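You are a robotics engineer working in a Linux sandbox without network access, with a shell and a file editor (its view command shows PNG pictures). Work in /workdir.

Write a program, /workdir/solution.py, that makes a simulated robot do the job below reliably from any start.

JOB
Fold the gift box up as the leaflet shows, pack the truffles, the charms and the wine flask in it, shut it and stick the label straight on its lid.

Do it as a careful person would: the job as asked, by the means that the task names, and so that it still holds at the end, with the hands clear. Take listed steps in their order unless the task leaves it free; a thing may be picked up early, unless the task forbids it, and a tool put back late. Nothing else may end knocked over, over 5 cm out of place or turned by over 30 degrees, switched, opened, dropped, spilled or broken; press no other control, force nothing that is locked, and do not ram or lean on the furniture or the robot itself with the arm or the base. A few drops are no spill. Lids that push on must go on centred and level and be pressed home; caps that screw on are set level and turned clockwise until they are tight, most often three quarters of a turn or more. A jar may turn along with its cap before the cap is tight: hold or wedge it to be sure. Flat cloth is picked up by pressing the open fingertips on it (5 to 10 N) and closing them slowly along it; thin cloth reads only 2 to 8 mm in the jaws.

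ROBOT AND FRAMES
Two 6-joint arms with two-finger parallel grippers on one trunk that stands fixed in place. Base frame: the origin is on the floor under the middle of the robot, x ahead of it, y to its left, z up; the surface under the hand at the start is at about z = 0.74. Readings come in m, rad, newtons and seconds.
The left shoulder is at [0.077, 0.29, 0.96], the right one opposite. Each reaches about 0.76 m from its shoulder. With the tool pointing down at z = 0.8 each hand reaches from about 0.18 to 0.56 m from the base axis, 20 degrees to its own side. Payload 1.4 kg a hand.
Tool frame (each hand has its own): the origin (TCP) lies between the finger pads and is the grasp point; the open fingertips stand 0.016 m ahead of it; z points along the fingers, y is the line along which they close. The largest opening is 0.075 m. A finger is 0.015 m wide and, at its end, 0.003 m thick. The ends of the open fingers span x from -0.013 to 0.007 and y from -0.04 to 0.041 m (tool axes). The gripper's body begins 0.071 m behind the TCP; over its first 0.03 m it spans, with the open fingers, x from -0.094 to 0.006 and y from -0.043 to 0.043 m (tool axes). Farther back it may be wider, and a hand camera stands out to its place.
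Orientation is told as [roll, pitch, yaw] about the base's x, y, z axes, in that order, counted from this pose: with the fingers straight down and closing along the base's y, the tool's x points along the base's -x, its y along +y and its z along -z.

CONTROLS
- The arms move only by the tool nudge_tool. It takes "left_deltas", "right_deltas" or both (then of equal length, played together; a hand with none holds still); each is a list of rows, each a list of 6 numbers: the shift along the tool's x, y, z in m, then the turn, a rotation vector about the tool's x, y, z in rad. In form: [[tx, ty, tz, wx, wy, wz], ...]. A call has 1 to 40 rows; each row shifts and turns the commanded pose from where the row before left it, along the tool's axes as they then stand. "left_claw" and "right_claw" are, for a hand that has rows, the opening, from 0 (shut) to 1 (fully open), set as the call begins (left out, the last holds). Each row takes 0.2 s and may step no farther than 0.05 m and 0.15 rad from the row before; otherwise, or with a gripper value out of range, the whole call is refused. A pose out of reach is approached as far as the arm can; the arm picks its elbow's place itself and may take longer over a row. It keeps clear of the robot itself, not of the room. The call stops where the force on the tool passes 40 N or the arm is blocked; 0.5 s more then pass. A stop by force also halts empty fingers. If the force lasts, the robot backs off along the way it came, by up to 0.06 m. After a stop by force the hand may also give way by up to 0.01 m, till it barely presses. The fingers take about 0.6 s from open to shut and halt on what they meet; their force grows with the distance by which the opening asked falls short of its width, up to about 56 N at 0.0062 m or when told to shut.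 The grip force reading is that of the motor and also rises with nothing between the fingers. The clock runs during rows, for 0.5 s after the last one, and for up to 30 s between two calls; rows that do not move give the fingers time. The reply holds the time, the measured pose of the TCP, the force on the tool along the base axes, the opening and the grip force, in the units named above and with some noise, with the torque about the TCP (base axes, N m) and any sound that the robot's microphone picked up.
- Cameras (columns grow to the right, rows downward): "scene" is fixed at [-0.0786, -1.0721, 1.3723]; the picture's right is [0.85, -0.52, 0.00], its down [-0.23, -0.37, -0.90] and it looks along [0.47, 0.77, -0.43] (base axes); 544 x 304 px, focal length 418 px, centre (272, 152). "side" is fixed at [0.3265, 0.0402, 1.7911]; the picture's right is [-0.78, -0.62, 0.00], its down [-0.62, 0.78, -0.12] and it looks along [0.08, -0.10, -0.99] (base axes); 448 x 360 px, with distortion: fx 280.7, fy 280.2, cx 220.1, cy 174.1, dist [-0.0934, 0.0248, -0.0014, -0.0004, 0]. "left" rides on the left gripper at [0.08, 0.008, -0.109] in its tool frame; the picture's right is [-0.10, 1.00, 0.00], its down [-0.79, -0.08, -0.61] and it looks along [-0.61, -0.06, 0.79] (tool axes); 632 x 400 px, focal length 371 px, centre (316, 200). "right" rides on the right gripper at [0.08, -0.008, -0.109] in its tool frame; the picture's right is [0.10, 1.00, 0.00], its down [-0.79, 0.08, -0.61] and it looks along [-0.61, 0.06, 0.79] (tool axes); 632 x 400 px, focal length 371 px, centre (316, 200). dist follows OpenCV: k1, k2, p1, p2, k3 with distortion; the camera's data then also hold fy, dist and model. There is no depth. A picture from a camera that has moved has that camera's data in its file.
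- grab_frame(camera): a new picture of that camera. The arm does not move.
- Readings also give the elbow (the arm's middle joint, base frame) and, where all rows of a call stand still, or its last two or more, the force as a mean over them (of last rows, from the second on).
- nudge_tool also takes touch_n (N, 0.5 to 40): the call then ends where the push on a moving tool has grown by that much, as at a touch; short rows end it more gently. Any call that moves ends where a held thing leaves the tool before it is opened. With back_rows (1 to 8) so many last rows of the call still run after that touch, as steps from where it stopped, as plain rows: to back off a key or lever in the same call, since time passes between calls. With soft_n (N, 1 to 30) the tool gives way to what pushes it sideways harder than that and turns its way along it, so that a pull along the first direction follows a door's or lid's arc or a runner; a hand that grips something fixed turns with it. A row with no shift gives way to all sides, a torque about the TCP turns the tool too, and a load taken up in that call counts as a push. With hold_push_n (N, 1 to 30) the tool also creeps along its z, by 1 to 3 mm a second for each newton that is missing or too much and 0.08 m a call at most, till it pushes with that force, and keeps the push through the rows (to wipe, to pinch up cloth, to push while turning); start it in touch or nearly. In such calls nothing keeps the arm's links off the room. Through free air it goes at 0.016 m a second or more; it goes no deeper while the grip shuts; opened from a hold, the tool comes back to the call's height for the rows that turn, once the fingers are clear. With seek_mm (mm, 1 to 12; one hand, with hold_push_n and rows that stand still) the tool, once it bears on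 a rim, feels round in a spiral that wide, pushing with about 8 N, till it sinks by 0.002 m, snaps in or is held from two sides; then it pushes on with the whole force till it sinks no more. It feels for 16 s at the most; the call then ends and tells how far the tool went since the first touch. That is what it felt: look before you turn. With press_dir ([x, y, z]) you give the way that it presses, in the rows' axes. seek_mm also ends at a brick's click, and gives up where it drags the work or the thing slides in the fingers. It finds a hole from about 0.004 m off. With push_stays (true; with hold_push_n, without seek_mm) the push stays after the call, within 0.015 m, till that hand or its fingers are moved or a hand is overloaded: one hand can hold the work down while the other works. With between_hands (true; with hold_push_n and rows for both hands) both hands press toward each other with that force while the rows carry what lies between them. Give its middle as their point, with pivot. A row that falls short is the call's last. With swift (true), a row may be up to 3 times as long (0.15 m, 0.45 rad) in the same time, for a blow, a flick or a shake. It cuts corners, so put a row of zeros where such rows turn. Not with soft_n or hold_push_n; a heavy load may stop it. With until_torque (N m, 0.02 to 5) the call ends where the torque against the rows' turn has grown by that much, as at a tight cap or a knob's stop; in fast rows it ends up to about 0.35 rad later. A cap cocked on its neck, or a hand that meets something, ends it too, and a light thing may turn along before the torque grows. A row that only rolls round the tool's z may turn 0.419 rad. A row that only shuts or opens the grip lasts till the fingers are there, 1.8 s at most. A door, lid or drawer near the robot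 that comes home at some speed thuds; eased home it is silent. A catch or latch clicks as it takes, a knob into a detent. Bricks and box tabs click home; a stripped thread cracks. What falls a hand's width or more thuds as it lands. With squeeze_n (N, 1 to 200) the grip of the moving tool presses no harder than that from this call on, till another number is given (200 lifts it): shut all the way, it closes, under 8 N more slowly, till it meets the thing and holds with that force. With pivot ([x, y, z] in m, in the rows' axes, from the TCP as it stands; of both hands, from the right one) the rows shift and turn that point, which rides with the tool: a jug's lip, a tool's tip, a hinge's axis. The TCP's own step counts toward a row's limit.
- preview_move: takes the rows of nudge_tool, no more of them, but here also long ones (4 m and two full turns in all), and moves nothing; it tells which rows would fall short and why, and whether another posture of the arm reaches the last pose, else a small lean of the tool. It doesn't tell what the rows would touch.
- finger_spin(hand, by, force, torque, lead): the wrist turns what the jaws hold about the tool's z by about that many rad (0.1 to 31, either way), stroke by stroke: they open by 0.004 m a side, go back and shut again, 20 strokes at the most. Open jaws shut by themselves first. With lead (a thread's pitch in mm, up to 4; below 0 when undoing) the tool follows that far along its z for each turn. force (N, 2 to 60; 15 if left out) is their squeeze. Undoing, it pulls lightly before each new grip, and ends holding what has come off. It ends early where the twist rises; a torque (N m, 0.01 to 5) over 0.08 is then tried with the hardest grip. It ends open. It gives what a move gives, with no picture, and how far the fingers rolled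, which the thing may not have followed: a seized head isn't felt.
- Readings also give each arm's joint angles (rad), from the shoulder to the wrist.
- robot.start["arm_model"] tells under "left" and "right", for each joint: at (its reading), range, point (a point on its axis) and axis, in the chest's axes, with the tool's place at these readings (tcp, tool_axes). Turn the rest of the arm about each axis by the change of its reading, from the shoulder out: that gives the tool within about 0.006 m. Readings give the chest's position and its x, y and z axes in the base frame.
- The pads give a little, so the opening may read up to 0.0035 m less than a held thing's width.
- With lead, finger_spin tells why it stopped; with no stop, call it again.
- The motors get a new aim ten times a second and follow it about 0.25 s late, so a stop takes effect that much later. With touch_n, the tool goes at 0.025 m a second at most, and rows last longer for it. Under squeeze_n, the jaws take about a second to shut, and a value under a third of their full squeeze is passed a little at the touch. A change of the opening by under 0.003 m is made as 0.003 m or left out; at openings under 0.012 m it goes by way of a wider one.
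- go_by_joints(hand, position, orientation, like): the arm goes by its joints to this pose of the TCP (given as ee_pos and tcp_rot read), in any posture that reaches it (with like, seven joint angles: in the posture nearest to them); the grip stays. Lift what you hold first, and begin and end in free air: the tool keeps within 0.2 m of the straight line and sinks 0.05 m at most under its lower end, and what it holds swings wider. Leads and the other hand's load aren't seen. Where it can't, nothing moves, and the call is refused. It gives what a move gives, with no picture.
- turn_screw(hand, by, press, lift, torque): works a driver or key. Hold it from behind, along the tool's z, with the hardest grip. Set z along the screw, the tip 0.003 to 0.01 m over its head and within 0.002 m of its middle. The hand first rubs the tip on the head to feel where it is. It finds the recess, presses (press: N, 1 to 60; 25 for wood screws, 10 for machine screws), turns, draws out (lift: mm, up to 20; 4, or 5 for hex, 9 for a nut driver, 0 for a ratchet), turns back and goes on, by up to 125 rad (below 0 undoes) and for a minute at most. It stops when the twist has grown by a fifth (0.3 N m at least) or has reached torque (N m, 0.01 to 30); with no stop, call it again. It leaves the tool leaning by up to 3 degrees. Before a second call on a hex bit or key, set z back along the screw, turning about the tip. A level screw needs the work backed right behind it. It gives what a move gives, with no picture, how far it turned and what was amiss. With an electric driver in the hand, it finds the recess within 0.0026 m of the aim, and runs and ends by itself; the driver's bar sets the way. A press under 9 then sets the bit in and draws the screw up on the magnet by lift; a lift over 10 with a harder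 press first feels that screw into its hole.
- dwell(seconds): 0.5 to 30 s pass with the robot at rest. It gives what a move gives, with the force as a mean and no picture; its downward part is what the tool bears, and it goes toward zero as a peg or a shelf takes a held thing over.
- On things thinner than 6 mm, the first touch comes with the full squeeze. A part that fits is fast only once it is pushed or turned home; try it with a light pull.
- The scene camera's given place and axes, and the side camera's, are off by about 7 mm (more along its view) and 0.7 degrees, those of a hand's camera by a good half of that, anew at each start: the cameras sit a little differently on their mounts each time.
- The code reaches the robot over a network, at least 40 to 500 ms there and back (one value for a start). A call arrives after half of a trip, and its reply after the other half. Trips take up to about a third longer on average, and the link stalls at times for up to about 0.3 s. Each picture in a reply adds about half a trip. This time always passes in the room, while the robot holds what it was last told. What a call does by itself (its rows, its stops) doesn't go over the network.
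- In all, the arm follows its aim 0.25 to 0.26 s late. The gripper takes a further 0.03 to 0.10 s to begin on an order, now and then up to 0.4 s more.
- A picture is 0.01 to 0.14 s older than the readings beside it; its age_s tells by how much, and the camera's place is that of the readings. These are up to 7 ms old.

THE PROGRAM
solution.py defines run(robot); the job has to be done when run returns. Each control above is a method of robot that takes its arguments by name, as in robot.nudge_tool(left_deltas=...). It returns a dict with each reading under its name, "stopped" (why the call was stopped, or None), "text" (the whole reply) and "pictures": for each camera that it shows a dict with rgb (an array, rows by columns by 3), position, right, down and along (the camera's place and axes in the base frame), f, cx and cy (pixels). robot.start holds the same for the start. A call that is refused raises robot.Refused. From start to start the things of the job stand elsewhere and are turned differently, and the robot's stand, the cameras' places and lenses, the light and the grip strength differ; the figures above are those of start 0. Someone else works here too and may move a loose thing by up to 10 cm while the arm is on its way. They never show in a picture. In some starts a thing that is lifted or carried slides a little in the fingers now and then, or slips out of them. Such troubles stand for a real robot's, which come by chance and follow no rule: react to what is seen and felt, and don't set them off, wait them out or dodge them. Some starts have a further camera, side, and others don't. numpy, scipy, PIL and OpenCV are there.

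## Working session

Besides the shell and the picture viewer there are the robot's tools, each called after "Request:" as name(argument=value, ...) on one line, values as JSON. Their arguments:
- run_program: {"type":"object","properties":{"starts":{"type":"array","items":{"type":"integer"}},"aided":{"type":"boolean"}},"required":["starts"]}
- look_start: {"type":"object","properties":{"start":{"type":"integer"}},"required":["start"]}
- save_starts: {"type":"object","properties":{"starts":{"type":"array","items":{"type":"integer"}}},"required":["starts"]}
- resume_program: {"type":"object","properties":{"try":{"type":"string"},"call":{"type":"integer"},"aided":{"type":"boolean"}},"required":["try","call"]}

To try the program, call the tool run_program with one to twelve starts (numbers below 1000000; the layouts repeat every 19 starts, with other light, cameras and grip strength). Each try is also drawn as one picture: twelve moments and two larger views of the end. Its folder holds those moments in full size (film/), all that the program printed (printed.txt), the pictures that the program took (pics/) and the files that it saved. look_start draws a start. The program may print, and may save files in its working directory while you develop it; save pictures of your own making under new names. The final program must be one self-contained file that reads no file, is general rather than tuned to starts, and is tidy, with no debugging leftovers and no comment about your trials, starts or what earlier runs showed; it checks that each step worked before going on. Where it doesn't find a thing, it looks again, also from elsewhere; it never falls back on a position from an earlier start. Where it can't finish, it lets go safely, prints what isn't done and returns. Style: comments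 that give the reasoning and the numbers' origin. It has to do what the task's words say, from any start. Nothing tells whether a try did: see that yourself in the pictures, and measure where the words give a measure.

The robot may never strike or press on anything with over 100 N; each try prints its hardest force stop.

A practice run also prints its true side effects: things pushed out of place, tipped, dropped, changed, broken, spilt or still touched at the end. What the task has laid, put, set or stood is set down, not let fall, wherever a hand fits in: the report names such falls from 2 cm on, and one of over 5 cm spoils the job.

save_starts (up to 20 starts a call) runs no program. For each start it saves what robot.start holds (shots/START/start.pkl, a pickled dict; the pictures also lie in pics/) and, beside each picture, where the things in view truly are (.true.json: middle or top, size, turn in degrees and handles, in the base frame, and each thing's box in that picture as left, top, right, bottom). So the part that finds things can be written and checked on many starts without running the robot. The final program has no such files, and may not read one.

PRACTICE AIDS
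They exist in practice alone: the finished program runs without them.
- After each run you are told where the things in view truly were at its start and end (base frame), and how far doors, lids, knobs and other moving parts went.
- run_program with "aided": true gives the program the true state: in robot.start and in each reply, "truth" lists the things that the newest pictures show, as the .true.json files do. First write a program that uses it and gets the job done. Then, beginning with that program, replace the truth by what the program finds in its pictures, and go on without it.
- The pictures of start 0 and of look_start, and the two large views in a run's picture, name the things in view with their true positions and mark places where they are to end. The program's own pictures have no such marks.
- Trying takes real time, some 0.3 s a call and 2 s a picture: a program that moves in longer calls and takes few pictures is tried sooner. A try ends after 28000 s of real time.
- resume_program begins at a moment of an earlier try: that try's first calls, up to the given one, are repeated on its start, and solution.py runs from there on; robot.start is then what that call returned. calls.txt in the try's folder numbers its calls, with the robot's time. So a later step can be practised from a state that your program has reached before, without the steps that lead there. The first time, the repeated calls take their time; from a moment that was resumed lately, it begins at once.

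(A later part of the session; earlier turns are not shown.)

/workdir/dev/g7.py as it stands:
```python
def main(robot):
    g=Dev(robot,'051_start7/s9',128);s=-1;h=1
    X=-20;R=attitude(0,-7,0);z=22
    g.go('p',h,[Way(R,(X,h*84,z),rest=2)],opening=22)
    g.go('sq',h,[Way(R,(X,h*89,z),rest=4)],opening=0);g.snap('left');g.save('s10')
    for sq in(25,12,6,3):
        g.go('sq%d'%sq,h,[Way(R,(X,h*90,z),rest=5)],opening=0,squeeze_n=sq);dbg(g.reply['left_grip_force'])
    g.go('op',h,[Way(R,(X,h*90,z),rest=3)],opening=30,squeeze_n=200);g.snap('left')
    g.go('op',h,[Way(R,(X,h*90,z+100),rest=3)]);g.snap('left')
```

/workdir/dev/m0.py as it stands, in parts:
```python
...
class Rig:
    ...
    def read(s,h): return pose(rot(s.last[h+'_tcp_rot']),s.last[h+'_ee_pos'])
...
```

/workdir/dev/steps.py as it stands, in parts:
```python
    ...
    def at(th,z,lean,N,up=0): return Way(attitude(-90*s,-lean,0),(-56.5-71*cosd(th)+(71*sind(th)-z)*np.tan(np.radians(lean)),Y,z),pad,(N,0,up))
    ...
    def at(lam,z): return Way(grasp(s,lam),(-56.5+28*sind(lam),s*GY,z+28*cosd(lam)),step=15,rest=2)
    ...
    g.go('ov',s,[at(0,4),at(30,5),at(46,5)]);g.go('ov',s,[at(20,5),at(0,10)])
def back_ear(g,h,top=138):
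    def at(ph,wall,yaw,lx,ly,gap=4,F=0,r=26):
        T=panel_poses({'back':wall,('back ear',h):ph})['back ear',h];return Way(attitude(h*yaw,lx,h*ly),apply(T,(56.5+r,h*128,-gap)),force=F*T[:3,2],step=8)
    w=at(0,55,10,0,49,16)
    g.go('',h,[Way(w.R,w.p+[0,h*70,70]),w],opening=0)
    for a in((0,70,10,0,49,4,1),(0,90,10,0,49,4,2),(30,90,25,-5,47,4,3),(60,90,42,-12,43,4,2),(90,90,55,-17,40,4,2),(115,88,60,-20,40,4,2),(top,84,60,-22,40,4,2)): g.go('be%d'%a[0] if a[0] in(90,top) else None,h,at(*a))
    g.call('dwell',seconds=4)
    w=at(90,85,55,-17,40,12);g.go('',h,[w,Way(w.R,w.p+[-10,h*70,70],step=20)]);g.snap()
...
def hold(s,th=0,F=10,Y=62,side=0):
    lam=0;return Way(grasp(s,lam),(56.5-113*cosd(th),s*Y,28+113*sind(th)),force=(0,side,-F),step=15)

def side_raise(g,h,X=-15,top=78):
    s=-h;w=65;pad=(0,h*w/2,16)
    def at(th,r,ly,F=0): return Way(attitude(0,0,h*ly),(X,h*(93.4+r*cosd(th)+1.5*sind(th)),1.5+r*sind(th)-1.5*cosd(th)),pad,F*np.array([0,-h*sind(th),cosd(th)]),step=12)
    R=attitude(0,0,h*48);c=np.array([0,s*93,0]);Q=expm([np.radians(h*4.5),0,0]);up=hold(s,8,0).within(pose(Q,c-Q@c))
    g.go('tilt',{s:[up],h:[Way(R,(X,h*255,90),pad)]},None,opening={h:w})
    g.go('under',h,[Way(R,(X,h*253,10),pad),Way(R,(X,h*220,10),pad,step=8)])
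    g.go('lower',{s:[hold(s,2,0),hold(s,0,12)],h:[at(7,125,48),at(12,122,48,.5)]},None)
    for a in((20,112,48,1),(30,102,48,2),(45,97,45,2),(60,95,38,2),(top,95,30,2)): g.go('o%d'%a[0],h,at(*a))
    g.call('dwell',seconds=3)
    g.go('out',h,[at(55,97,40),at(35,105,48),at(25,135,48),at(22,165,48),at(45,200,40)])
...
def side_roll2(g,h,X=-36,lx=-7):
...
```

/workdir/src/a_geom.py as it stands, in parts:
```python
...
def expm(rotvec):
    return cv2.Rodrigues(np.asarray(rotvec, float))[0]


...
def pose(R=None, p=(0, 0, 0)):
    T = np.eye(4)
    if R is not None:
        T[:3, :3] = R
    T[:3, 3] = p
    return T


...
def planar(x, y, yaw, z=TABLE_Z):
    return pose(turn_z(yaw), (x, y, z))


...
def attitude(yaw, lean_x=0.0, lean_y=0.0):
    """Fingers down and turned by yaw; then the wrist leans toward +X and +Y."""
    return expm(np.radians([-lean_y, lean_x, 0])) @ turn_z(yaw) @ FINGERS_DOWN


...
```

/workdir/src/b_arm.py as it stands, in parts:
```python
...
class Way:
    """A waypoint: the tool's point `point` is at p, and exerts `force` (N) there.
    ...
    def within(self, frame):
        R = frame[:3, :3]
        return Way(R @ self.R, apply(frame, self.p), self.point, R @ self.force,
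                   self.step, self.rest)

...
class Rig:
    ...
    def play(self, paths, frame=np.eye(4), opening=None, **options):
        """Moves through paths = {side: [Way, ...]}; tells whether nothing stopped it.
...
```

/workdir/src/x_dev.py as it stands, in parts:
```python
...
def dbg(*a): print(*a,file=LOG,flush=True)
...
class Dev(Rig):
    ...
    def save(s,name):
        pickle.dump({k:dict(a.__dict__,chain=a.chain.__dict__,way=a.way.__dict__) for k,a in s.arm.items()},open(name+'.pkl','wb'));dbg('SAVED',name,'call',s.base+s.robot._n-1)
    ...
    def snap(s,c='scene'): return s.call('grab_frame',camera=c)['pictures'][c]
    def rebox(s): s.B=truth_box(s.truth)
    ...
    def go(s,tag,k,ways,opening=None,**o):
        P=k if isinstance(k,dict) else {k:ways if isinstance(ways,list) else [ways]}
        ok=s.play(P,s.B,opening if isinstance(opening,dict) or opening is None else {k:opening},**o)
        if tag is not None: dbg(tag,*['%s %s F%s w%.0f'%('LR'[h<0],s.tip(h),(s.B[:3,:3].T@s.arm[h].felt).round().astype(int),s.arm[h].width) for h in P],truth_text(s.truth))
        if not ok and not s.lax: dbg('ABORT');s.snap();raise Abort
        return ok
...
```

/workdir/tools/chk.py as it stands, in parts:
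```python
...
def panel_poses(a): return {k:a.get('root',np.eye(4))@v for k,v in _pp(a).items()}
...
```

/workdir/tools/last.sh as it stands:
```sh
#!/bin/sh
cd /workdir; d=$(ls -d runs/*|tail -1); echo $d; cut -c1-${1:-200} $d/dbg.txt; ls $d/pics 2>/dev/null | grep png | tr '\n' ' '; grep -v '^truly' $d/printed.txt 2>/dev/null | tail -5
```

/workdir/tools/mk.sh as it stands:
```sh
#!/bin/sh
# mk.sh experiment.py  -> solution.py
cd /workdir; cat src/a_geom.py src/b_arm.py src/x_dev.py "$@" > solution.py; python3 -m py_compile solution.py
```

Request:
resume_program(try="051_start7", call=128, aided=true)

```text
start 7: the program ran to its end; ended at 237 s after 2 calls; force stops 0; side effects: gift box left side is still touched; gift box left inner is still touched; gift box flap is still touched; picture: runs/052_start7/film.png
truly, at the start (base frame, m): gift box middle [0.383, 0.024, 0.741], turned -70.0 degrees; truffles middle [0.388, 0.352, 0.753], turned 74.0 degrees; gift box inside top [0.387, 0.026, 0.743], turned -70.0 degrees; charms middle [0.47, 0.328, 0.753], turned 74.0 degrees; wine flask middle [0.307, 0.376, 0.755], turned 164.0 degrees; label middle [0.395, -0.358, 0.815], turned -105.0 degrees; gift box left inner wall middle [0.313, 0.218, 0.741], turned to 0.0 degrees (shut 90.0, open 0.0); gift box left wall top middle [0.326, 0.182, 0.741], turned to 0.0 degrees (shut 90.0, open 0.0); gift box left outer wall middle [0.339, 0.146, 0.741], turned to -0.0 degrees (shut 90.0, open 0.0); gift box front wall middle [0.297, -0.007, 0.741], turned to 0.0 degrees (shut 90.0, open 0.0); gift box right front ear middle [0.338, -0.115, 0.741], turned to -0.0 degrees (shut 90.0, open 0.0); gift box left back ear middle [0.429, 0.164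, 0.741], turned to 0.0 degrees (shut 90.0, open 0.0); gift box left front ear middle [0.259, 0.101, 0.741], turned to -0.0 degrees (shut 90.0, open 0.0); gift tray middle [0.388, 0.352, 0.746], turned 74.0 degrees; gift box right outer wall middle [0.428, -0.097, 0.741], turned to -0.0 degrees (shut 90.0, open 0.0); gift box left lid wing middle [0.517, 0.189, 0.741], turned to 0.0 degrees (shut 90.0, open 0.0)
truly, at the end (base frame, m): gift box middle [0.339, 0.022, 0.742], turned -93.0 degrees; gift box inside top [0.343, 0.021, 0.744], turned -93.0 degrees; charms middle [0.47, 0.328, 0.753], turned 74.0 degrees; wine flask middle [0.307, 0.376, 0.755], turned 164.0 degrees; label middle [0.395, -0.358, 0.815], turned -105.0 degrees; gift box left front ear middle [0.308, 0.114, 0.78], turned to 89.4 degrees (shut 90.0, open 0.0); gift box left inner wall middle [0.344, 0.102, 0.781], turned to 91.7 degrees (shut 90.0, open 0.0); gift box left outer wall middle [0.345, 0.115, 0.778], turned to 89.2 degrees (shut 90.0, open 0.0); gift box right back ear middle [0.394, -0.097, 0.775], turned to 0.1 degrees (shut 90.0, open 0.0); gift box left back ear middle [0.381, 0.109, 0.779], turned to 89.4 degrees (shut 90.0, open 0.0); gift box right lid wing middle [0.41, -0.091, 0.865], turned to 1.3 degrees (shut 90.0, open 0.0); gift box right front ear middle [0.298, -0.068, 0.78], turned to 85.8 degrees (shut 90.0, open 0.0); gift box right outer wall middle [0.331, -0.107, 0.743], turned to 0.0 degrees (shut 90.0, open 0.0); gift box front wall middle [0.278, 0.025, 0.778], turned to 82.1 degrees (shut 90.0, open 0.0); gift box back wall middle [0.401, 0.018, 0.777], turned to 82.1 degrees (shut 90.0, open 0.0); gift box right wall top middle [0.329, -0.146, 0.743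], turned to 0.2 degrees (shut 90.0, open 0.0)
truly, parts that move: gift box left inner wall turns from 90 (shut) to 0 (open) degrees: 0 at the start, 0 to 91.7 on the way, 91.7 at the end; gift box left wall top turns from 90 (shut) to 0 (open) degrees: 0 at the start, 0 to 0 on the way, 0 at the end; gift box left outer wall turns from 90 (shut) to 0 (open) degrees: -0 at the start, -0 to 90.4 on the way, 89.2 at the end; gift box front wall turns from 90 (shut) to 0 (open) degrees: 0 at the start, 0 to 90.3 on the way, 82.1 at the end; gift box right front ear turns from 90 (shut) to 0 (open) degrees: -0 at the start, -0 to 91.7 on the way, 85.8 at the end; gift box left back ear turns from 90 (shut) to 0 (open) degrees: 0 at the start, 0 to 90.1 on the way, 89.4 at the end; gift box left front ear turns from 90 (shut) to 0 (open) degrees: -0 at the start, -0 to 90.1 on the way, 89.4 at the end; gift box right outer wall turns from 90 (shut) to 0 (open) degrees: -0 at the start, -0 to 2.1 on the way, 0 at the end
```

```bash
cd /workdir; tools/last.sh 170 | tail -22
```

```text
runs/052_start7
   !! stopped in row 3 (left hand): the held thing left the tool; the commanded pose is now the measured one
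p L [-31.7  81.5  27.6] F[0 0 0] w22 B=82 F=82 box(338 23 742 y-4 t1) lbe=89 lfe=89 li=88 lo=89 rfe=86
ABORT
161_scene.png 163_scene.png 
```

```bash
cd /workdir; python3 - <<'E'
s=open('src/x_dev.py').read()
s=s.replace("""        if tag is not None: dbg(""","""        if not ok and 'held thing' in str(s.reply['stopped']): ok=s.play({h:p[-1:] for h,p in P.items()},s.B,**o)
        if tag is not None: dbg(""")
open('src/x_dev.py','w').write(s)
E
tools/mk.sh dev/steps.py dev/g7.py
```

```text
(no output)
```

Request:
resume_program(try="051_start7", call=128, aided=true)

```text
start 7: the program ran to its end; ended at 252 s after 12 calls; force stops 0; side effects: none; picture: runs/053_start7/film.png
truly, at the start (base frame, m): gift box middle [0.383, 0.024, 0.741], turned -70.0 degrees; truffles middle [0.388, 0.352, 0.753], turned 74.0 degrees; gift box inside top [0.387, 0.026, 0.743], turned -70.0 degrees; charms middle [0.47, 0.328, 0.753], turned 74.0 degrees; wine flask middle [0.307, 0.376, 0.755], turned 164.0 degrees; label middle [0.395, -0.358, 0.815], turned -105.0 degrees; gift box left inner wall middle [0.313, 0.218, 0.741], turned to 0.0 degrees (shut 90.0, open 0.0); gift box left wall top middle [0.326, 0.182, 0.741], turned to 0.0 degrees (shut 90.0, open 0.0); gift box left outer wall middle [0.339, 0.146, 0.741], turned to -0.0 degrees (shut 90.0, open 0.0); gift box front wall middle [0.297, -0.007, 0.741], turned to 0.0 degrees (shut 90.0, open 0.0); gift box right front ear middle [0.338, -0.115, 0.741], turned to -0.0 degrees (shut 90.0, open 0.0); gift box left back ear middle [0.429, 0.164, 0.741], turned to 0.0 degrees (shut 90.0, open 0.0); gift box left front ear middle [0.259, 0.101, 0.741], turned to -0.0 degrees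 (shut 90.0, open 0.0); gift tray middle [0.388, 0.352, 0.746], turned 74.0 degrees; gift box right outer wall middle [0.428, -0.097, 0.741], turned to -0.0 degrees (shut 90.0, open 0.0); gift box left lid wing middle [0.517, 0.189, 0.741], turned to 0.0 degrees (shut 90.0, open 0.0)
truly, at the end (base frame, m): gift box middle [0.33, 0.032, 0.741], turned -99.0 degrees; truffles middle [0.388, 0.352, 0.753], turned 74.0 degrees; gift box inside top [0.334, 0.031, 0.743], turned -99.0 degrees; charms middle [0.47, 0.328, 0.753], turned 74.0 degrees; wine flask middle [0.307, 0.376, 0.755], turned 164.0 degrees; label middle [0.395, -0.358, 0.815], turned -105.0 degrees; gift box right back ear middle [0.376, -0.092, 0.775], turned to 0.1 degrees (shut 90.0, open 0.0); gift box right lid wing middle [0.398, -0.089, 0.863], turned to 1.4 degrees (shut 90.0, open 0.0); gift box left inner wall middle [0.346, 0.135, 0.817], turned to 59.1 degrees (shut 90.0, open 0.0); gift box right outer wall middle [0.31, -0.095, 0.742], turned to 0.0 degrees (shut 90.0, open 0.0); gift box left wall top middle [0.352, 0.168, 0.8], turned to 46.8 degrees (shut 90.0, open 0.0); gift box left front ear middle [0.288, 0.134, 0.784], turned to 79.4 degrees (shut 90.0, open 0.0); gift box back wall middle [0.394, 0.022, 0.776], turned to 75.9 degrees (shut 90.0, open 0.0); gift box left lid wing middle [0.433, 0.125, 0.863], turned to 1.1 degrees (shut 90.0, open 0.0); gift box right wall top middle [0.303, -0.134, 0.742], turned to 0.1 degrees (shut 90.0, open 0.0); gift box left outer wall middle [0.348, 0.146, 0.769], turned to 51.2 degrees (shut 90.0, open 0.0)
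truly, parts that move: gift box left inner wall turns from 90 (shut) to 0 (open) degrees: 0 at the start, 0 to 111.1 on the way, 59.1 at the end; gift box left wall top turns from 90 (shut) to 0 (open) degrees: 0 at the start, 0 to 94.9 on the way, 46.8 at the end; gift box left outer wall turns from 90 (shut) to 0 (open) degrees: -0 at the start, -0 to 90 on the way, 51.2 at the end; gift box front wall turns from 90 (shut) to 0 (open) degrees: 0 at the start, 0 to 85 on the way, 81.9 at the end; gift box right front ear turns from 90 (shut) to 0 (open) degrees: -0 at the start, -0 to 88.1 on the way, 85.6 at the end; gift box left back ear turns from 90 (shut) to 0 (open) degrees: 0 at the start, 0 to 0 on the way, 0 at the end; gift box left front ear turns from 90 (shut) to 0 (open) degrees: -0 at the start, -0 to 89.6 on the way, 79.4 at the end; gift box right outer wall turns from 90 (shut) to 0 (open) degrees: -0 at the start, -0 to -0 on the way, 0 at the end
```

```bash
cd /workdir; tools/last.sh 170 | tail -22
```

```text
runs/053_start7
   !! stopped in row 3 (left hand): the held thing left the tool; the commanded pose is now the measured one
p L [-23.2  84.4  22.2] F[-2  0  2] w22 B=82 F=82 box(343 23 741 y-5 t0) lfe=89 li=91 lo=89 lt=76 rfe=86
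sq L [-22.6  87.6  22.2] F[ 1 -2  2] w8 B=83 F=82 box(344 21 742 y-5 t0) lfe=90 li=111 lo=90 lt=69 rfe=86
SAVED s10 call 132
sq25 L [-22.4  88.5  22.2] F[-2  0  0] w9 B=83 F=82 box(344 22 742 y-5 t0) lfe=90 li=111 lo=90 lt=69 rfe=86
28.9
sq12 L [-22.8  89.4  22.1] F[-2  1  0] w9 B=83 F=82 box(344 23 742 y-5 t0) lfe=90 li=111 lo=90 lt=69 rfe=86
13.1
sq6 L [-22.5  89.8  22.2] F[-3  0  1] w9 B=83 F=82 box(344 23 742 y-5 t0) lfe=90 li=111 lo=90 lt=69 rfe=86
6.7
sq3 L [-22.2  90.1  22.4] F[-1  0  1] w9 B=83 F=82 box(344 23 742 y-5 t0) lfe=90 li=111 lo=90 lt=69 rfe=86
7.2
op L [-20.9  89.0  21.8] F[-1  0  0] w30 B=82 F=82 box(345 31 741 y-7 t0) lfe=90 li=92 lo=90 lt=67 rfe=86
op L [-20.1  89.3 121.5] F[ 1  0 -1] w30 B=76 box(330 32 741 y-9 t0) lfe=79 li=59 lo=51 lt=47 rfe=86
162_scene.png 166_left.png 173_left.png 175_left.png 
```

```bash
cd /workdir; cat > dev/g7.py <<'E'
def main(robot):
    g=Dev(robot,'053_start7/s10',132);s=-1;h=1;g.lax=True
    X=-24;R=attitude(0,-7,0);z=22
    def lt(): dbg('     ',g.ang.get('lt'),g.ang['li'])
    g.go('sq',h,[Way(R,(X,h*90,z),rest=5)],opening=0,squeeze_n=12)
    for z in(18,14,10,6,2,-2): g.go('dn%d'%z,h,[Way(R,(X,h*90,z),rest=2)]);lt()
    g.go('',h,[Way(R,(X,h*90,10),rest=2)])
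    for l in(0,5,10):
        R=attitude(0,l,0);X-=4
        for z in(14,8,2,-4): g.go('l%d dn%d'%(l,z),h,[Way(R,(X,h*90,z),rest=2)]);lt()
        g.go(None,h,[Way(R,(X,h*90,14),rest=1)])
    g.go('op',h,[Way(R,(X,h*90,14),rest=3)],opening=30,squeeze_n=200);g.snap('left')
E
tools/mk.sh dev/steps.py dev/g7.py
```

```text
(no output)
```

Request:
resume_program(try="053_start7", call=132, aided=true)

```text
start 7: the program ran to its end; ended at 272 s after 25 calls; force stops 0; side effects: gift box is still touched; gift box right dust is still touched; gift box lid is still touched; gift box right inner is still touched; picture: runs/054_start7/film.png
truly, at the start (base frame, m): gift box middle [0.383, 0.024, 0.741], turned -70.0 degrees; truffles middle [0.388, 0.352, 0.753], turned 74.0 degrees; gift box inside top [0.387, 0.026, 0.743], turned -70.0 degrees; charms middle [0.47, 0.328, 0.753], turned 74.0 degrees; wine flask middle [0.307, 0.376, 0.755], turned 164.0 degrees; label middle [0.395, -0.358, 0.815], turned -105.0 degrees; gift box left inner wall middle [0.313, 0.218, 0.741], turned to 0.0 degrees (shut 90.0, open 0.0); gift box left wall top middle [0.326, 0.182, 0.741], turned to 0.0 degrees (shut 90.0, open 0.0); gift box left outer wall middle [0.339, 0.146, 0.741], turned to -0.0 degrees (shut 90.0, open 0.0); gift box front wall middle [0.297, -0.007, 0.741], turned to 0.0 degrees (shut 90.0, open 0.0); gift box right front ear middle [0.338, -0.115, 0.741], turned to -0.0 degrees (shut 90.0, open 0.0); gift box left back ear middle [0.429, 0.164, 0.741], turned to 0.0 degrees (shut 90.0, open 0.0); gift box left front ear middle [0.259, 0.101, 0.741], turned to -0.0 degrees (shut 90.0, open 0.0); gift tray middle [0.388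, 0.352, 0.746], turned 74.0 degrees; gift box right outer wall middle [0.428, -0.097, 0.741], turned to -0.0 degrees (shut 90.0, open 0.0); gift box left lid wing middle [0.517, 0.189, 0.741], turned to 0.0 degrees (shut 90.0, open 0.0)
truly, at the end (base frame, m): gift box middle [0.339, 0.023, 0.751], turned -98.0 degrees; gift box inside top [0.343, 0.023, 0.752], turned -98.0 degrees; charms middle [0.47, 0.328, 0.753], turned 74.0 degrees; wine flask middle [0.307, 0.376, 0.755], turned 164.0 degrees; label middle [0.395, -0.358, 0.815], turned -105.0 degrees; gift box left front ear middle [0.321, 0.117, 0.793], turned to 89.7 degrees (shut 90.0, open 0.0); gift box left outer wall middle [0.357, 0.115, 0.786], turned to 89.8 degrees (shut 90.0, open 0.0); gift box left inner wall middle [0.356, 0.108, 0.788], turned to 105.5 degrees (shut 90.0, open 0.0); gift box right back ear middle [0.389, -0.1, 0.775], turned to 0.1 degrees (shut 90.0, open 0.0); gift box left wall top middle [0.362, 0.111, 0.822], turned to 73.7 degrees (shut 90.0, open 0.0); gift box right front ear middle [0.297, -0.064, 0.794], turned to 85.5 degrees (shut 90.0, open 0.0); gift box right outer wall middle [0.322, -0.105, 0.752], turned to -0.5 degrees (shut 90.0, open 0.0); gift box right lid wing middle [0.428, -0.097, 0.858], turned to 7.1 degrees (shut 90.0, open 0.0); gift box front wall middle [0.284, 0.031, 0.795], turned to 82.3 degrees (shut 90.0, open 0.0); gift box back wall middle [0.404, 0.015, 0.776], turned to 81.9 degrees (shut 90.0, open 0.0); gift box right wall top middle [0.317, -0.143, 0.752], turned to 0.1 degrees (shut 90.0, open 0.0)
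truly, parts that move: gift box left inner wall turns from 90 (shut) to 0 (open) degrees: 0 at the start, 0 to 111.1 on the way, 105.5 at the end; gift box left wall top turns from 90 (shut) to 0 (open) degrees: 0 at the start, 0 to 94.9 on the way, 73.7 at the end; gift box left outer wall turns from 90 (shut) to 0 (open) degrees: -0 at the start, -0 to 90 on the way, 89.8 at the end; gift box front wall turns from 90 (shut) to 0 (open) degrees: 0 at the start, 0 to 85 on the way, 82.3 at the end; gift box right front ear turns from 90 (shut) to 0 (open) degrees: -0 at the start, -0 to 88.1 on the way, 85.5 at the end; gift box left back ear turns from 90 (shut) to 0 (open) degrees: 0 at the start, 0 to 0 on the way, 0 at the end; gift box left front ear turns from 90 (shut) to 0 (open) degrees: -0 at the start, -0 to 89.8 on the way, 89.7 at the end; gift box right outer wall turns from 90 (shut) to 0 (open) degrees: -0 at the start, -0.5 to -0 on the way, -0.5 at the end
```

```bash
cd /workdir; tools/last.sh 130 | tail -48
```

```text
runs/054_start7
sq L [-27.6  90.3  22.4] F[-3  1  0] w9 B=82 F=82 box(345 22 742 y-6 t0) lfe=90 li=111 lo=90 lt=69 rfe=86
dn18 L [-27.8  90.1  21.4] F[-2  1 10] w9 B=82 F=82 box(345 22 741 y-6 t0) lfe=90 li=111 lo=90 lt=69 rfe=86
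      69.0 111.0
dn14 L [-28.0  90.7  19.6] F[-2  0 16] w9 B=82 F=82 box(345 22 741 y-6 t0) lfe=90 li=110 lo=90 lt=70 rfe=86
      70.4 109.7
dn10 L [-27.7  90.2  16.1] F[ 0  0 17] w9 B=82 F=82 box(345 22 741 y-6 t0) lfe=90 li=109 lo=90 lt=71 rfe=86
      71.4 108.7
dn6 L [-27.7  90.2  12.6] F[-2 -1 17] w9 B=82 F=82 box(345 21 742 y-6 t0) lfe=90 li=108 lo=90 lt=72 rfe=86
      72.1 108.1
dn2 L [-27.3  90.1   7.8] F[ 0 -1 17] w9 B=82 F=82 box(346 21 742 y-6 t0) lfe=90 li=107 lo=90 lt=73 rfe=86
      72.8 107.3
dn-2 L [-26.8  90.0   3.9] F[ 0  0 17] w9 B=82 F=82 box(346 21 742 y-6 t0) lfe=90 li=105 lo=90 lt=75 rfe=86
      75.0 105.3
 L [-26.4  90.8   9.1] F[ 1 -1  1] w9 B=82 F=82 box(346 23 744 y-6 t1) lfe=90 li=105 lo=90 lt=75 rfe=86
l0 dn14 L [-30.4  91.3  15.0] F[-3  1  2] w9 B=82 F=82 box(341 23 749 y-7 t7) lfe=90 li=105 lo=90 lt=75 rfe=86
      75.0 105.2
l0 dn8 L [-31.1  90.2  10.9] F[-1  1  6] w9 B=82 F=82 box(342 22 746 y-6 t4) lfe=90 li=105 lo=90 lt=75 rfe=86
      75.0 105.2
l0 dn2 L [-32.1  90.3   5.9] F[-4  1  8] w9 B=82 F=82 box(342 22 742 y-6 t1) lfe=90 li=105 lo=90 lt=75 rfe=86
      75.0 105.2
l0 dn-4 L [-32.4  90.3   3.9] F[-4  1 19] w9 B=82 F=82 box(342 22 742 y-6 t0) lfe=90 li=105 lo=90 lt=75 rfe=86
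      75.0 105.2
l5 dn14 L [-32.8  91.5  15.7] F[-2  2  3] w9 B=82 F=82 box(339 24 750 y-7 t7) lfe=90 li=105 lo=90 lt=75 rfe=86 rw=4
      74.7 105.4
l5 dn8 L [-33.4  91.1  12.1] F[-2  0  6] w9 B=82 F=82 box(340 23 747 y-7 t5) lfe=90 li=105 lo=90 lt=75 rfe=86 rw=5
      74.8 105.4
l5 dn2 L [-33.9  90.6  10.4] F[-3  2 19] w9 B=82 F=82 box(340 23 746 y-6 t5) lfe=90 li=105 lo=90 lt=75 rfe=86 rw=6
      74.8 105.4
l5 dn-4 L [-34.7  91.3   8.1] F[-4  2 27] w9 B=82 F=82 box(341 23 746 y-6 t5) lfe=90 li=105 lo=90 lt=75 rfe=86 rw=6
      74.8 105.4
l10 dn14 L [-34.3  92.5  17.1] F[-2  0  8] w9 B=82 F=82 box(339 24 751 y-7 t9) lfe=90 li=106 lo=90 lt=75 rfe=86 rw=8
      74.6 105.6
l10 dn8 L [-34.0  92.0  16.2] F[ 0  1 18] w9 B=82 F=82 box(339 24 751 y-7 t9) lfe=90 li=106 lo=90 lt=75 rfe=86 rw=8
      74.6 105.6
l10 dn2 L [-35.3  92.0  14.2] F[-3  2 26] w9 B=82 F=82 box(339 24 750 y-7 t9) lfe=90 li=106 lo=90 lt=75 rfe=86 rw=9
      74.6 105.6
l10 dn-4 L [-38.4  93.4  11.0] F[-4  4 33] w9 B=82 F=82 box(339 23 750 y-7 t9) lfe=90 li=106 lo=90 lt=74 rfe=86 rw=9
      74.5 105.6
op L [-34.3  93.4  18.4] F[1 0 2] w30 B=82 F=82 box(339 23 751 y-8 t9) lfe=90 li=106 lo=90 lt=74 rfe=86 rw=7
166_left.png 193_left.png 
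```

```bash
cd /workdir; cat > dev/g7.py <<'E'
def main(robot):
    g=Dev(robot,'051_start7/s9',128);s=-1;h=1;g.lax=True
    X=-24;R=attitude(0,-7,0);z=38
    def lt(): dbg('     ',g.ang.get('lt'),g.ang['li'])
    g.go('sq',h,[Way(R,(X,h*87,z),rest=4)],opening=0)
    g.go('sq',h,[Way(R,(X,h*90,z),rest=3)],opening=0,squeeze_n=18)
    for z in(28,18,8,-3): g.go('dn%d'%z,h,[Way(R,(X,h*90,z),step=4,rest=1)])
    g.go('op',h,[Way(R,(X,h*90,8),rest=2)],opening=30,squeeze_n=200)
    g.go('up',h,[Way(R,(X,h*90,95),rest=0)]);g.snap();g.rebox();g.save('s10')
    R=attitude(-90*h,-5,0)
    g.go('',h,[Way(R,(0,h*87,95)),Way(R,(0,h*87,80),rest=1)],opening=50)
    for F in(3,8,14,20,28): g.go('F%d'%F,h,[Way(R,(0,h*87,75),force=(0,0,-F),step=3,rest=2)]);lt()
    g.go('',h,[Way(R,(0,h*87,120))]);g.snap('left');g.snap();g.save('s11')
E
tools/mk.sh dev/steps.py dev/g7.py
```

```text
(no output)
```

Request:
resume_program(try="051_start7", call=128, aided=true)

```text
start 7: the program ran to its end; ended at 260 s after 18 calls; force stops 0; side effects: none; picture: runs/055_start7/film.png
truly, at the start (base frame, m): gift box middle [0.383, 0.024, 0.741], turned -70.0 degrees; truffles middle [0.388, 0.352, 0.753], turned 74.0 degrees; gift box inside top [0.387, 0.026, 0.743], turned -70.0 degrees; charms middle [0.47, 0.328, 0.753], turned 74.0 degrees; wine flask middle [0.307, 0.376, 0.755], turned 164.0 degrees; label middle [0.395, -0.358, 0.815], turned -105.0 degrees; gift box left inner wall middle [0.313, 0.218, 0.741], turned to 0.0 degrees (shut 90.0, open 0.0); gift box left wall top middle [0.326, 0.182, 0.741], turned to 0.0 degrees (shut 90.0, open 0.0); gift box left outer wall middle [0.339, 0.146, 0.741], turned to -0.0 degrees (shut 90.0, open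 0.0); gift box front wall middle [0.297, -0.007, 0.741], turned to 0.0 degrees (shut 90.0, open 0.0); gift box right front ear middle [0.338, -0.115, 0.741], turned to -0.0 degrees (shut 90.0, open 0.0); gift box left back ear middle [0.429, 0.164, 0.741], turned to 0.0 degrees (shut 90.0, open 0.0); gift box left front ear middle [0.259, 0.101, 0.741], turned to -0.0 degrees (shut 90.0, open 0.0); gift tray middle [0.388, 0.352, 0.746], turned 74.0 degrees; gift box right outer wall middle [0.428, -0.097, 0.741], turned to -0.0 degrees (shut 90.0, open 0.0); gift box left lid wing middle [0.517, 0.189, 0.741], turned to 0.0 degrees (shut 90.0, open 0.0)
truly, at the end (base frame, m): gift box middle [0.352, 0.024, 0.741], turned -101.0 degrees; truffles middle [0.388, 0.352, 0.753], turned 74.0 degrees; gift box inside top [0.356, 0.023, 0.743], turned -101.0 degrees; charms middle [0.47, 0.328, 0.753], turned 74.0 degrees; wine flask middle [0.307, 0.376, 0.755], turned 164.0 degrees; label middle [0.395, -0.358, 0.815], turned -105.0 degrees; gift box right back ear middle [0.386, -0.1, 0.776], turned to 0.1 degrees (shut 90.0, open 0.0); gift box left wall top middle [0.369, 0.113, 0.813], turned to 89.8 degrees (shut 90.0, open 0.0); gift box right lid wing middle [0.392, -0.095, 0.867], turned to 1.3 degrees (shut 90.0, open 0.0); gift box left lid wing middle [0.435, 0.118, 0.867], turned to 1.1 degrees (shut 90.0, open 0.0); gift box right front ear middle [0.3, -0.062, 0.777], turned to 78.6 degrees (shut 90.0, open 0.0); gift box right outer wall middle [0.326, -0.102, 0.742], turned to 0.0 degrees (shut 90.0, open 0.0); gift box left inner wall middle [0.369, 0.109, 0.778], turned to 89.7 degrees (shut 90.0, open 0.0); gift box left outer wall middle [0.37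, 0.116, 0.777], turned to 89.6 degrees (shut 90.0, open 0.0); gift box back wall middle [0.409, 0.013, 0.777], turned to 87.5 degrees (shut 90.0, open 0.0); gift box left front ear middle [0.337, 0.119, 0.777], turned to 89.5 degrees (shut 90.0, open 0.0)
truly, parts that move: gift box left inner wall turns from 90 (shut) to 0 (open) degrees: 0 at the start, 0 to 109.3 on the way, 89.7 at the end; gift box left wall top turns from 90 (shut) to 0 (open) degrees: 0 at the start, 0 to 94.9 on the way, 89.8 at the end; gift box left outer wall turns from 90 (shut) to 0 (open) degrees: -0 at the start, -0 to 90 on the way, 89.6 at the end; gift box front wall turns from 90 (shut) to 0 (open) degrees: 0 at the start, 0 to 85.7 on the way, 85.7 at the end; gift box right front ear turns from 90 (shut) to 0 (open) degrees: -0 at the start, -0 to 88.1 on the way, 78.6 at the end; gift box left back ear turns from 90 (shut) to 0 (open) degrees: 0 at the start, 0 to 0 on the way, 0 at the end; gift box left front ear turns from 90 (shut) to 0 (open) degrees: -0 at the start, -0 to 89.6 on the way, 89.5 at the end; gift box right outer wall turns from 90 (shut) to 0 (open) degrees: -0 at the start, -0.2 to 0.5 on the way, 0 at the end
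```

```bash
cd /workdir; tools/last.sh 130 | tail -48
```

```text
runs/055_start7
sq L [-25.9  86.0  38.6] F[-3  1  2] w8 B=83 F=82 box(343 19 742 y-4 t0) lfe=90 li=109 lo=90 lt=71 rfe=86
sq L [-25.0  88.1  37.9] F[ 0 -3  1] w9 B=83 F=82 box(344 21 742 y-4 t0) lfe=90 li=109 lo=90 lt=71 rfe=84
dn28 L [-26.0  88.1  35.6] F[-1  0 21] w9 B=83 F=82 box(344 21 742 y-4 t0) lfe=90 li=107 lo=90 lt=73 rfe=84
dn18 L [-25.7  88.1  25.5] F[-1  0 23] w9 B=83 F=82 box(344 20 742 y-5 t0) lfe=90 li=102 lo=90 lt=79 rfe=83
   !! heard: click, click
dn8 L [-25.6  87.7  16.1] F[ 0  0 22] w9 B=83 F=82 box(344 20 742 y-5 t0) lfe=90 li=100 lo=90 lt=80 rfe=82
dn-3 L [-25.2  87.3   4.7] F[-1  0 22] w9 B=83 F=83 box(344 20 742 y-5 t0) lfe=90 li=100 lo=90 lt=81 rfe=81
op L [-25.2  92.0   7.6] F[ 1  0 -1] w30 B=85 F=86 box(344 21 742 y-7 t1) lfe=90 li=99 lo=90 lt=81 rfe=79
up L [-25.0  93.0  94.2] F[ 0  1 -2] w30 B=87 box(349 24 741 y-10 t0) lfe=90 li=99 lo=90 lt=81 rfe=79
SAVED s10 call 137
 L [-1.0 87.1 81.1] F[1 0 1] w50 B=87 box(352 24 741 y-12 t0) lfe=90 li=99 lo=90 lt=81 rfe=79
F3 L [-1.8 87.3 78.2] F[ 0 -1 11] w50 B=87 box(352 24 741 y-12 t0) lfe=90 li=99 lo=90 lt=81 rfe=79
      80.7 98.6
F8 L [-2.2 86.8 76.7] F[ 0 -1 14] w50 B=88 box(352 24 741 y-12 t0) lfe=90 li=92 lo=90 lt=88 rfe=79
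      87.8 92.5
F14 L [-3.1 86.9 75.5] F[ 1  0 22] w50 B=88 box(352 24 742 y-12 t0) lfe=90 li=90 lo=90 lt=91 rfe=79
      90.6 89.7
F20 L [-5.2 88.3 73.6] F[ 2  0 28] w50 B=88 box(352 24 742 y-12 t1) lfe=90 li=90 lo=90 lt=91 rfe=79
      90.8 89.6
F28 L [-7.4 87.6 69.6] F[ 1  0 31] w50 B=88 box(352 24 742 y-12 t1) lfe=90 li=90 lo=90 lt=91 rfe=79
      90.8 89.5
 L [ -1.1  87.1 120.0] F[ 3 -1  0] w50 B=88 box(352 24 741 y-11 t0) lfe=90 li=90 lo=90 lt=90 rfe=79
SAVED s11 call 146
162_scene.png 171_scene.png 179_left.png 180_scene.png 
```

```bash
cd /workdir
python3 - <<'E'
s=open('dev/steps.py').read()
s=s.replace("def back_ear(g,h,top=138):","def back_ear(g,h,top=138,locked=False):")
s=s.replace("T=panel_poses({'back':wall,","T=panel_poses({'back':87 if locked else wall,")
s=s.replace("def side_raise(g,h,X=-15,top=78):","def side_raise(g,h,X=-15,top=78,second=False):")
s=s.replace("""    g.go('tilt',{s:[up]""","""    low=[hold(s,2,0),hold(s,0,12)]
    if second: Q=expm([np.radians(h*5),0,0]);up=wall_hold(s,0,1).within(pose(Q,c-Q@c));low=[wall_hold(s,0),wall_hold(s,8)]
    g.go('tilt',{s:[up]""").replace("{s:[hold(s,2,0),hold(s,0,12)],h:[at(7","{s:low,h:[at(7")
s+='''
def lock(g,h,X=-24):
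    R=attitude(0,-7,0)
    for wd in(55,40,25): g.go('p%d'%wd,h,[Way(R,(X,h*(min(95-wd/2,90)),38),rest=1)],opening=wd)
    g.go('sq',h,[Way(R,(X,h*88,38),rest=3)],opening=0)
    g.go('sq',h,[Way(R,(X,h*90,38),rest=3)],opening=0,squeeze_n=18)
    g.go('dn',h,[Way(R,(X,h*90,10),force=(0,0,-20),step=4,rest=1)])
    g.go('hold',h,[wall_hold(h,0)],opening=0,squeeze_n=200)
def wall_hold(h,F=6,dz=0,X=-24): return Way(attitude(0,-7,0),(X,h*90,10+dz),force=(0,0,-F),step=15,rest=2)
def dhold(s,z,F,X=-22,fx=-4,Y=97,step=3): return Way(attitude(90*s,0,s*63),(X,s*Y,z),(-13.7,s*39,6.8),(fx,0,-F),step)
def seat(g,h):
    R=attitude(-90*h,-5,0)
    g.go('',h,[Way(R,(-5,h*87,100)),Way(R,(-5,h*87,80),rest=1)],opening=50)
    g.go('seat',h,[Way(R,(-5,h*87,75),force=(0,0,-14),step=3,rest=2)]);g.go('',h,[Way(R,(-5,h*87,110))])
'''
open('dev/steps.py','w').write(s)
E
cat > dev/g7.py <<'E'
def main(robot):
    g=Dev(robot,'051_start7/s9',128);s=-1;h=1
    lock(g,h);g.rebox()
    g.go('leave',s,[dhold(s,75,0,-10,0,step=10),dhold(s,78,0,20,0,104,step=15),dhold(s,130,0,30,0,125,step=30),dhold(s,160,0,20,0,160,step=30)]);g.snap();g.rebox()
    g.B=planar(320,90,0);g.go('carry',h,[wall_hold(h,0,3),wall_hold(h,8)]);g.snap();g.rebox();g.save('s10')
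    back_ear(g,s,146,True);g.rebox();g.save('s11')
    side_raise(g,s,second=True);g.snap();g.rebox();g.save('s12')
    side_roll2(g,s);lock(g,s);g.snap();g.rebox();g.save('s13')
E
tools/mk.sh dev/steps.py dev/g7.py
```

```text
(no output)
```

Request:
resume_program(try="051_start7", call=128, aided=true)

```text
start 7: the program ran to its end; ended at 322 s after 51 calls; force stops 0; side effects: gift box right side is still touched; gift box right inner is still touched; gift box left side is still touched; gift box left inner is still touched; gift box flap is still touched; picture: runs/056_start7/film.png
truly, at the start (base frame, m): gift box middle [0.383, 0.024, 0.741], turned -70.0 degrees; truffles middle [0.388, 0.352, 0.753], turned 74.0 degrees; gift box inside top [0.387, 0.026, 0.743], turned -70.0 degrees; charms middle [0.47, 0.328, 0.753], turned 74.0 degrees; wine flask middle [0.307, 0.376, 0.755], turned 164.0 degrees; label middle [0.395, -0.358, 0.815], turned -105.0 degrees; gift box left inner wall middle [0.313, 0.218, 0.741], turned to 0.0 degrees (shut 90.0, open 0.0); gift box left wall top middle [0.326, 0.182, 0.741], turned to 0.0 degrees (shut 90.0, open 0.0); gift box left outer wall middle [0.339, 0.146, 0.741], turned to -0.0 degrees (shut 90.0, open 0.0); gift box front wall middle [0.297, -0.007, 0.741], turned to 0.0 degrees (shut 90.0, open 0.0); gift box right front ear middle [0.338, -0.115, 0.741], turned to -0.0 degrees (shut 90.0, open 0.0); gift box left back ear middle [0.429, 0.164, 0.741], turned to 0.0 degrees (shut 90.0, open 0.0); gift box left front ear middle [0.259, 0.101, 0.741], turned to -0.0 degrees (shut 90.0, open 0.0); gift tray middle [0.388, 0.352, 0.746], turned 74.0 degrees; gift box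 right outer wall middle [0.428, -0.097, 0.741], turned to -0.0 degrees (shut 90.0, open 0.0); gift box left lid wing middle [0.517, 0.189, 0.741], turned to 0.0 degrees (shut 90.0, open 0.0)
truly, at the end (base frame, m): gift box middle [0.328, 0.098, 0.742], turned -91.0 degrees; charms middle [0.47, 0.328, 0.753], turned 74.0 degrees; wine flask middle [0.307, 0.376, 0.755], turned 164.0 degrees; label middle [0.395, -0.358, 0.815], turned -105.0 degrees; gift box right front ear middle [0.291, 0.008, 0.779], turned to 89.6 degrees (shut 90.0, open 0.0); gift box left front ear middle [0.293, 0.188, 0.779], turned to 89.6 degrees (shut 90.0, open 0.0); gift box right outer wall middle [0.327, 0.004, 0.777], turned to 90.0 degrees (shut 90.0, open 0.0); gift box left outer wall middle [0.329, 0.191, 0.777], turned to 90.0 degrees (shut 90.0, open 0.0); gift box right inner wall middle [0.327, 0.011, 0.779], turned to 102.5 degrees (shut 90.0, open 0.0); gift box left inner wall middle [0.329, 0.185, 0.779], turned to 103.8 degrees (shut 90.0, open 0.0); gift box right wall top middle [0.327, 0.008, 0.813], turned to 77.9 degrees (shut 90.0, open 0.0); gift box left wall top middle [0.329, 0.187, 0.813], turned to 76.5 degrees (shut 90.0, open 0.0); gift box left back ear middle [0.364, 0.187, 0.779], turned to 89.6 degrees (shut 90.0, open 0.0); gift box right back ear middle [0.363, 0.007, 0.779], turned to 89.6 degrees (shut 90.0, open 0.0); gift box front wall middle [0.267, 0.098, 0.777], turned to 82.8 degrees (shut 90.0, open 0.0); gift box back wall middle [0.389, 0.097, 0.777], turned to 82.7 degrees (shut 90.0, open 0.0)
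truly, parts that move: gift box left inner wall turns from 90 (shut) to 0 (open) degrees: 0 at the start, 0 to 110.3 on the way, 103.8 at the end; gift box left wall top turns from 90 (shut) to 0 (open) degrees: 0 at the start, 0 to 94.9 on the way, 76.5 at the end; gift box left outer wall turns from 90 (shut) to 0 (open) degrees: -0 at the start, -0 to 90 on the way, 90 at the end; gift box front wall turns from 90 (shut) to 0 (open) degrees: 0 at the start, 0 to 85 on the way, 82.8 at the end; gift box right front ear turns from 90 (shut) to 0 (open) degrees: -0 at the start, -0 to 92.4 on the way, 89.6 at the end; gift box left back ear turns from 90 (shut) to 0 (open) degrees: 0 at the start, 0 to 89.6 on the way, 89.6 at the end; gift box left front ear turns from 90 (shut) to 0 (open) degrees: -0 at the start, -0 to 89.6 on the way, 89.6 at the end; gift box right outer wall turns from 90 (shut) to 0 (open) degrees: -0 at the start, -0.5 to 90.6 on the way, 90 at the end
```

```bash
cd /workdir; tools/last.sh 150 | tail -58
```

```text
runs/056_start7
p55 L [-25.9  67.3  38.4] F[-2  2  1] w55 B=82 F=82 box(339 24 741 y-4 t0) lfe=89 li=49 lo=88 lt=83 rfe=86
p40 L [-24.4  72.6  37.4] F[-1 -1  1] w40 B=82 F=82 box(340 21 741 y-4 t0) lfe=89 li=61 lo=88 lt=82 rfe=86
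p25 L [-25.0  81.0  37.1] F[ 2 -1  1] w25 B=82 F=82 box(339 22 742 y-4 t0) lfe=89 li=76 lo=89 lt=82 rfe=86
sq L [-25.2  86.5  37.9] F[-1  0  0] w8 B=82 F=82 box(340 21 742 y-3 t0) lfe=90 li=110 lo=90 lt=70 rfe=86
sq L [-24.9  88.4  37.9] F[1 0 0] w9 B=82 F=82 box(341 22 742 y-3 t0) lfe=90 li=110 lo=90 lt=70 rfe=86
dn L [-24.6  87.9   8.1] F[-2 -2 22] w9 B=82 F=82 box(341 21 742 y-3 t1) lfe=90 li=105 lo=90 lt=76 rfe=85
hold L [-23.9  87.9  10.2] F[ 1 -1 -1] w8 B=82 F=82 box(341 23 742 y-3 t0) lfe=90 li=104 lo=90 lt=76 rfe=85
leave R [  19.5 -159.7  159.5] F[ 0  1 -1] w75 B=82 F=82 L=-4 box(341 23 742 y-4 t0) lfe=90 li=104 lo=90 lt=76 rfe=85
carry L [-25.1  91.5   8.8] F[-4  0 10] w8 B=82 F=82 L=-5 box(323 92 742 y0 t0) lbe=90 lfe=90 li=104 lo=90 lt=76 rfe=85
SAVED s10 call 139
 R [  75.0 -129.0   26.9] F[-2 -1  2] w0 B=82 F=82 box(323 92 742 y0 t0) lfe=90 li=104 lo=90 lt=76
be90 R [ 19.2 -93.7  29.9] F[ 1 -1 -3] w0 B=82 F=82 box(322 92 742 y-1 t0) lfe=90 li=104 lo=90 lt=76 rbe=96 rfe=85
be146 R [ 35.7 -61.4  30.3] F[-2 -3  2] w0 B=82 F=82 box(322 92 741 y-1 t0) lfe=90 li=104 lo=90 lt=76 rbe=157 rfe=85
 R [  10.6 -173.3   98.1] F[ 2  2 -1] w0 B=82 F=82 box(322 92 741 y-1 t0) lfe=90 li=104 lo=90 lt=76 rbe=91
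SAVED s11 call 150
tilt L [-26.0  92.9  10.7] F[ 0  1 -2] w8 R [ -14.5 -255.5   90.2] F[ 1  0 -1] w65 B=82 F=82 L=-5 box(325 96 750 y-1 t4) lfe=90 li=104 lo=90 lt=76
under R [ -15.6 -220.5    9.8] F[ 1 -1 -1] w65 B=82 F=82 box(325 96 750 y-1 t4) lfe=90 li=104 lo=90 lt=76 rbe=91 rfe=85
lower L [-25.3  91.2   9.2] F[ 3 -1  6] w8 R [ -15.2 -214.4   25.1] F[ 1 -1 -2] w65 B=82 F=82 box(326 95 742 y-1 t0) lfe=90 li=104 lo=90 lt=76 rbe=91 
o20 R [ -15.7 -201.0   38.1] F[ 0 -2  0] w65 B=82 F=82 box(326 95 742 y-1 t0) lfe=90 li=104 lo=90 lt=76 rbe=91 rfe=85 ri=11 ro=13 rt=12
o30 R [ -16.0 -182.0   53.8] F[ 0 -2 -3] w65 F=82 box(327 95 742 y-1 t0) lfe=90 li=104 lo=90 lt=76 rbe=91 rfe=85 ri=7 ro=27 rt=8
o45 R [ -15.5 -161.0   71.8] F[ 0 -1  0] w65 F=82 box(327 95 742 y-1 t0) lfe=90 li=104 lo=90 lt=76 rbe=91 rfe=85 ri=5 ro=44 rt=6
o60 R [ -15.0 -138.3   86.1] F[-1 -2  0] w65 F=82 box(327 95 742 y-1 t0) lfe=90 li=104 lo=90 lt=76 rbe=91 rfe=85 ri=4 ro=60 rt=6
o78 R [ -14.3 -109.7   97.1] F[-4 -3  0] w65 F=82 box(327 96 742 y-1 t0) lfe=90 li=104 lo=90 lt=76 rbe=91 rfe=87 ri=4 ro=78 rt=5
out R [ -15.1 -236.2  142.3] F[-1  0 -2] w65 B=82 F=82 L=-5 box(327 96 742 y-1 t0) lfe=90 li=104 lo=90 lt=76 rfe=86
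SAVED s12 call 161
 R [ -36.2 -214.5   46.2] F[ 1 -1  1] w0 B=82 F=82 box(327 96 742 y-1 t0) lbe=90 lfe=90 li=104 lo=90 lt=76 rfe=86 ro=40
o R [-35.8 -93.0 124.5] F[-3 -3  1] w0 F=82 box(327 96 742 y-1 t0) lbe=90 lfe=90 li=104 lo=90 lt=76 rfe=90 ri=3 ro=90 rt=4
sh R [-36.9 -86.3 122.3] F[3 2 0] w0 F=82 box(327 96 742 y-1 t0) lbe=90 lfe=90 li=104 lo=90 lt=76 rfe=87 ri=3 ro=76 rt=3
open R [-38.0 -86.2 120.7] F[2 0 0] w75 F=82 box(326 96 742 y-1 t0) lbe=90 lfe=90 li=104 lo=90 lt=76 rfe=90 ri=6 ro=90 rt=8
i110 R [-37.9 -74.2 116.9] F[-2 -4  2] w75 F=82 box(326 96 742 y-1 t0) lbe=90 lfe=90 li=104 lo=90 lt=76 rbe=92 rfe=92 ri=13 ro=91 rt=15
i130 R [-37.8 -61.8 107.8] F[-2 -3  1] w75 F=82 box(326 96 741 y-1 t0) lbe=90 lfe=90 li=104 lo=90 lt=76 rbe=92 rfe=92 ri=14 ro=91 rt=32
i150 R [-37.7 -52.9  96.7] F[-1 -2  2] w75 F=82 box(326 96 741 y-1 t0) lbe=90 lfe=90 li=104 lo=90 lt=76 rbe=92 rfe=92 ri=14 ro=91 rt=48
i170 R [-37.4 -48.2  82.3] F[-1 -1  2] w75 F=82 box(326 96 741 y-1 t0) lbe=90 lfe=90 li=104 lo=90 lt=76 rbe=91 rfe=90 ri=13 ro=90 rt=67
i190 R [-38.0 -47.3  64.3] F[ 0 -1  4] w75 F=82 box(326 96 741 y-1 t0) lbe=90 lfe=90 li=104 lo=90 lt=76 rbe=91 rfe=90 ri=25 ro=90 rt=78
i210 R [-38.8 -49.7  45.3] F[-1  0  2] w75 F=83 box(326 96 741 y-1 t0) lbe=90 lfe=90 li=104 lo=90 lt=76 rbe=91 rfe=90 ri=49 ro=90 rt=78
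p55 R [-28.7 -69.9  39.8] F[-1 -3  1] w55 F=83 box(327 95 741 y-1 t0) lbe=90 lfe=90 li=104 lo=90 lt=76 rbe=92 rfe=90 ri=50 ro=90 rt=77
p40 R [-27.4 -78.1  38.8] F[1 1 1] w40 F=83 box(327 96 741 y-1 t0) lbe=90 lfe=90 li=104 lo=90 lt=76 rbe=92 rfe=90 ri=61 ro=90 rt=78
p25 R [-27.8 -86.2  38.0] F[1 1 2] w22 F=83 box(327 96 742 y-1 t0) lbe=90 lfe=90 li=104 lo=90 lt=76 rbe=92 rfe=90 ri=83 ro=90 rt=78
sq R [-27.3 -91.4  38.2] F[2 1 0] w8 F=83 box(327 97 741 y-1 t0) lbe=90 lfe=90 li=104 lo=90 lt=76 rbe=90 rfe=90 ri=112 ro=90 rt=68
sq R [-26.4 -92.5  38.4] F[1 2 1] w9 F=83 box(327 97 741 y-1 t0) lbe=90 lfe=90 li=104 lo=90 lt=76 rbe=90 rfe=90 ri=112 ro=90 rt=68
dn R [-26.4 -93.2   7.2] F[ 0  0 22] w9 F=83 box(328 98 741 y-1 t0) lbe=90 lfe=90 li=104 lo=90 lt=76 rbe=90 rfe=90 ri=103 ro=90 rt=78
hold R [-25.2 -91.4   9.9] F[-2 -2 -1] w8 F=83 box(328 98 742 y-1 t0) lbe=90 lfe=90 li=104 lo=90 lt=76 rbe=90 rfe=90 ri=102 ro=90 rt=78
SAVED s13 call 179
162_scene.png 172_scene.png 174_scene.png 186_scene.png 198_scene.png 217_scene.png 
```

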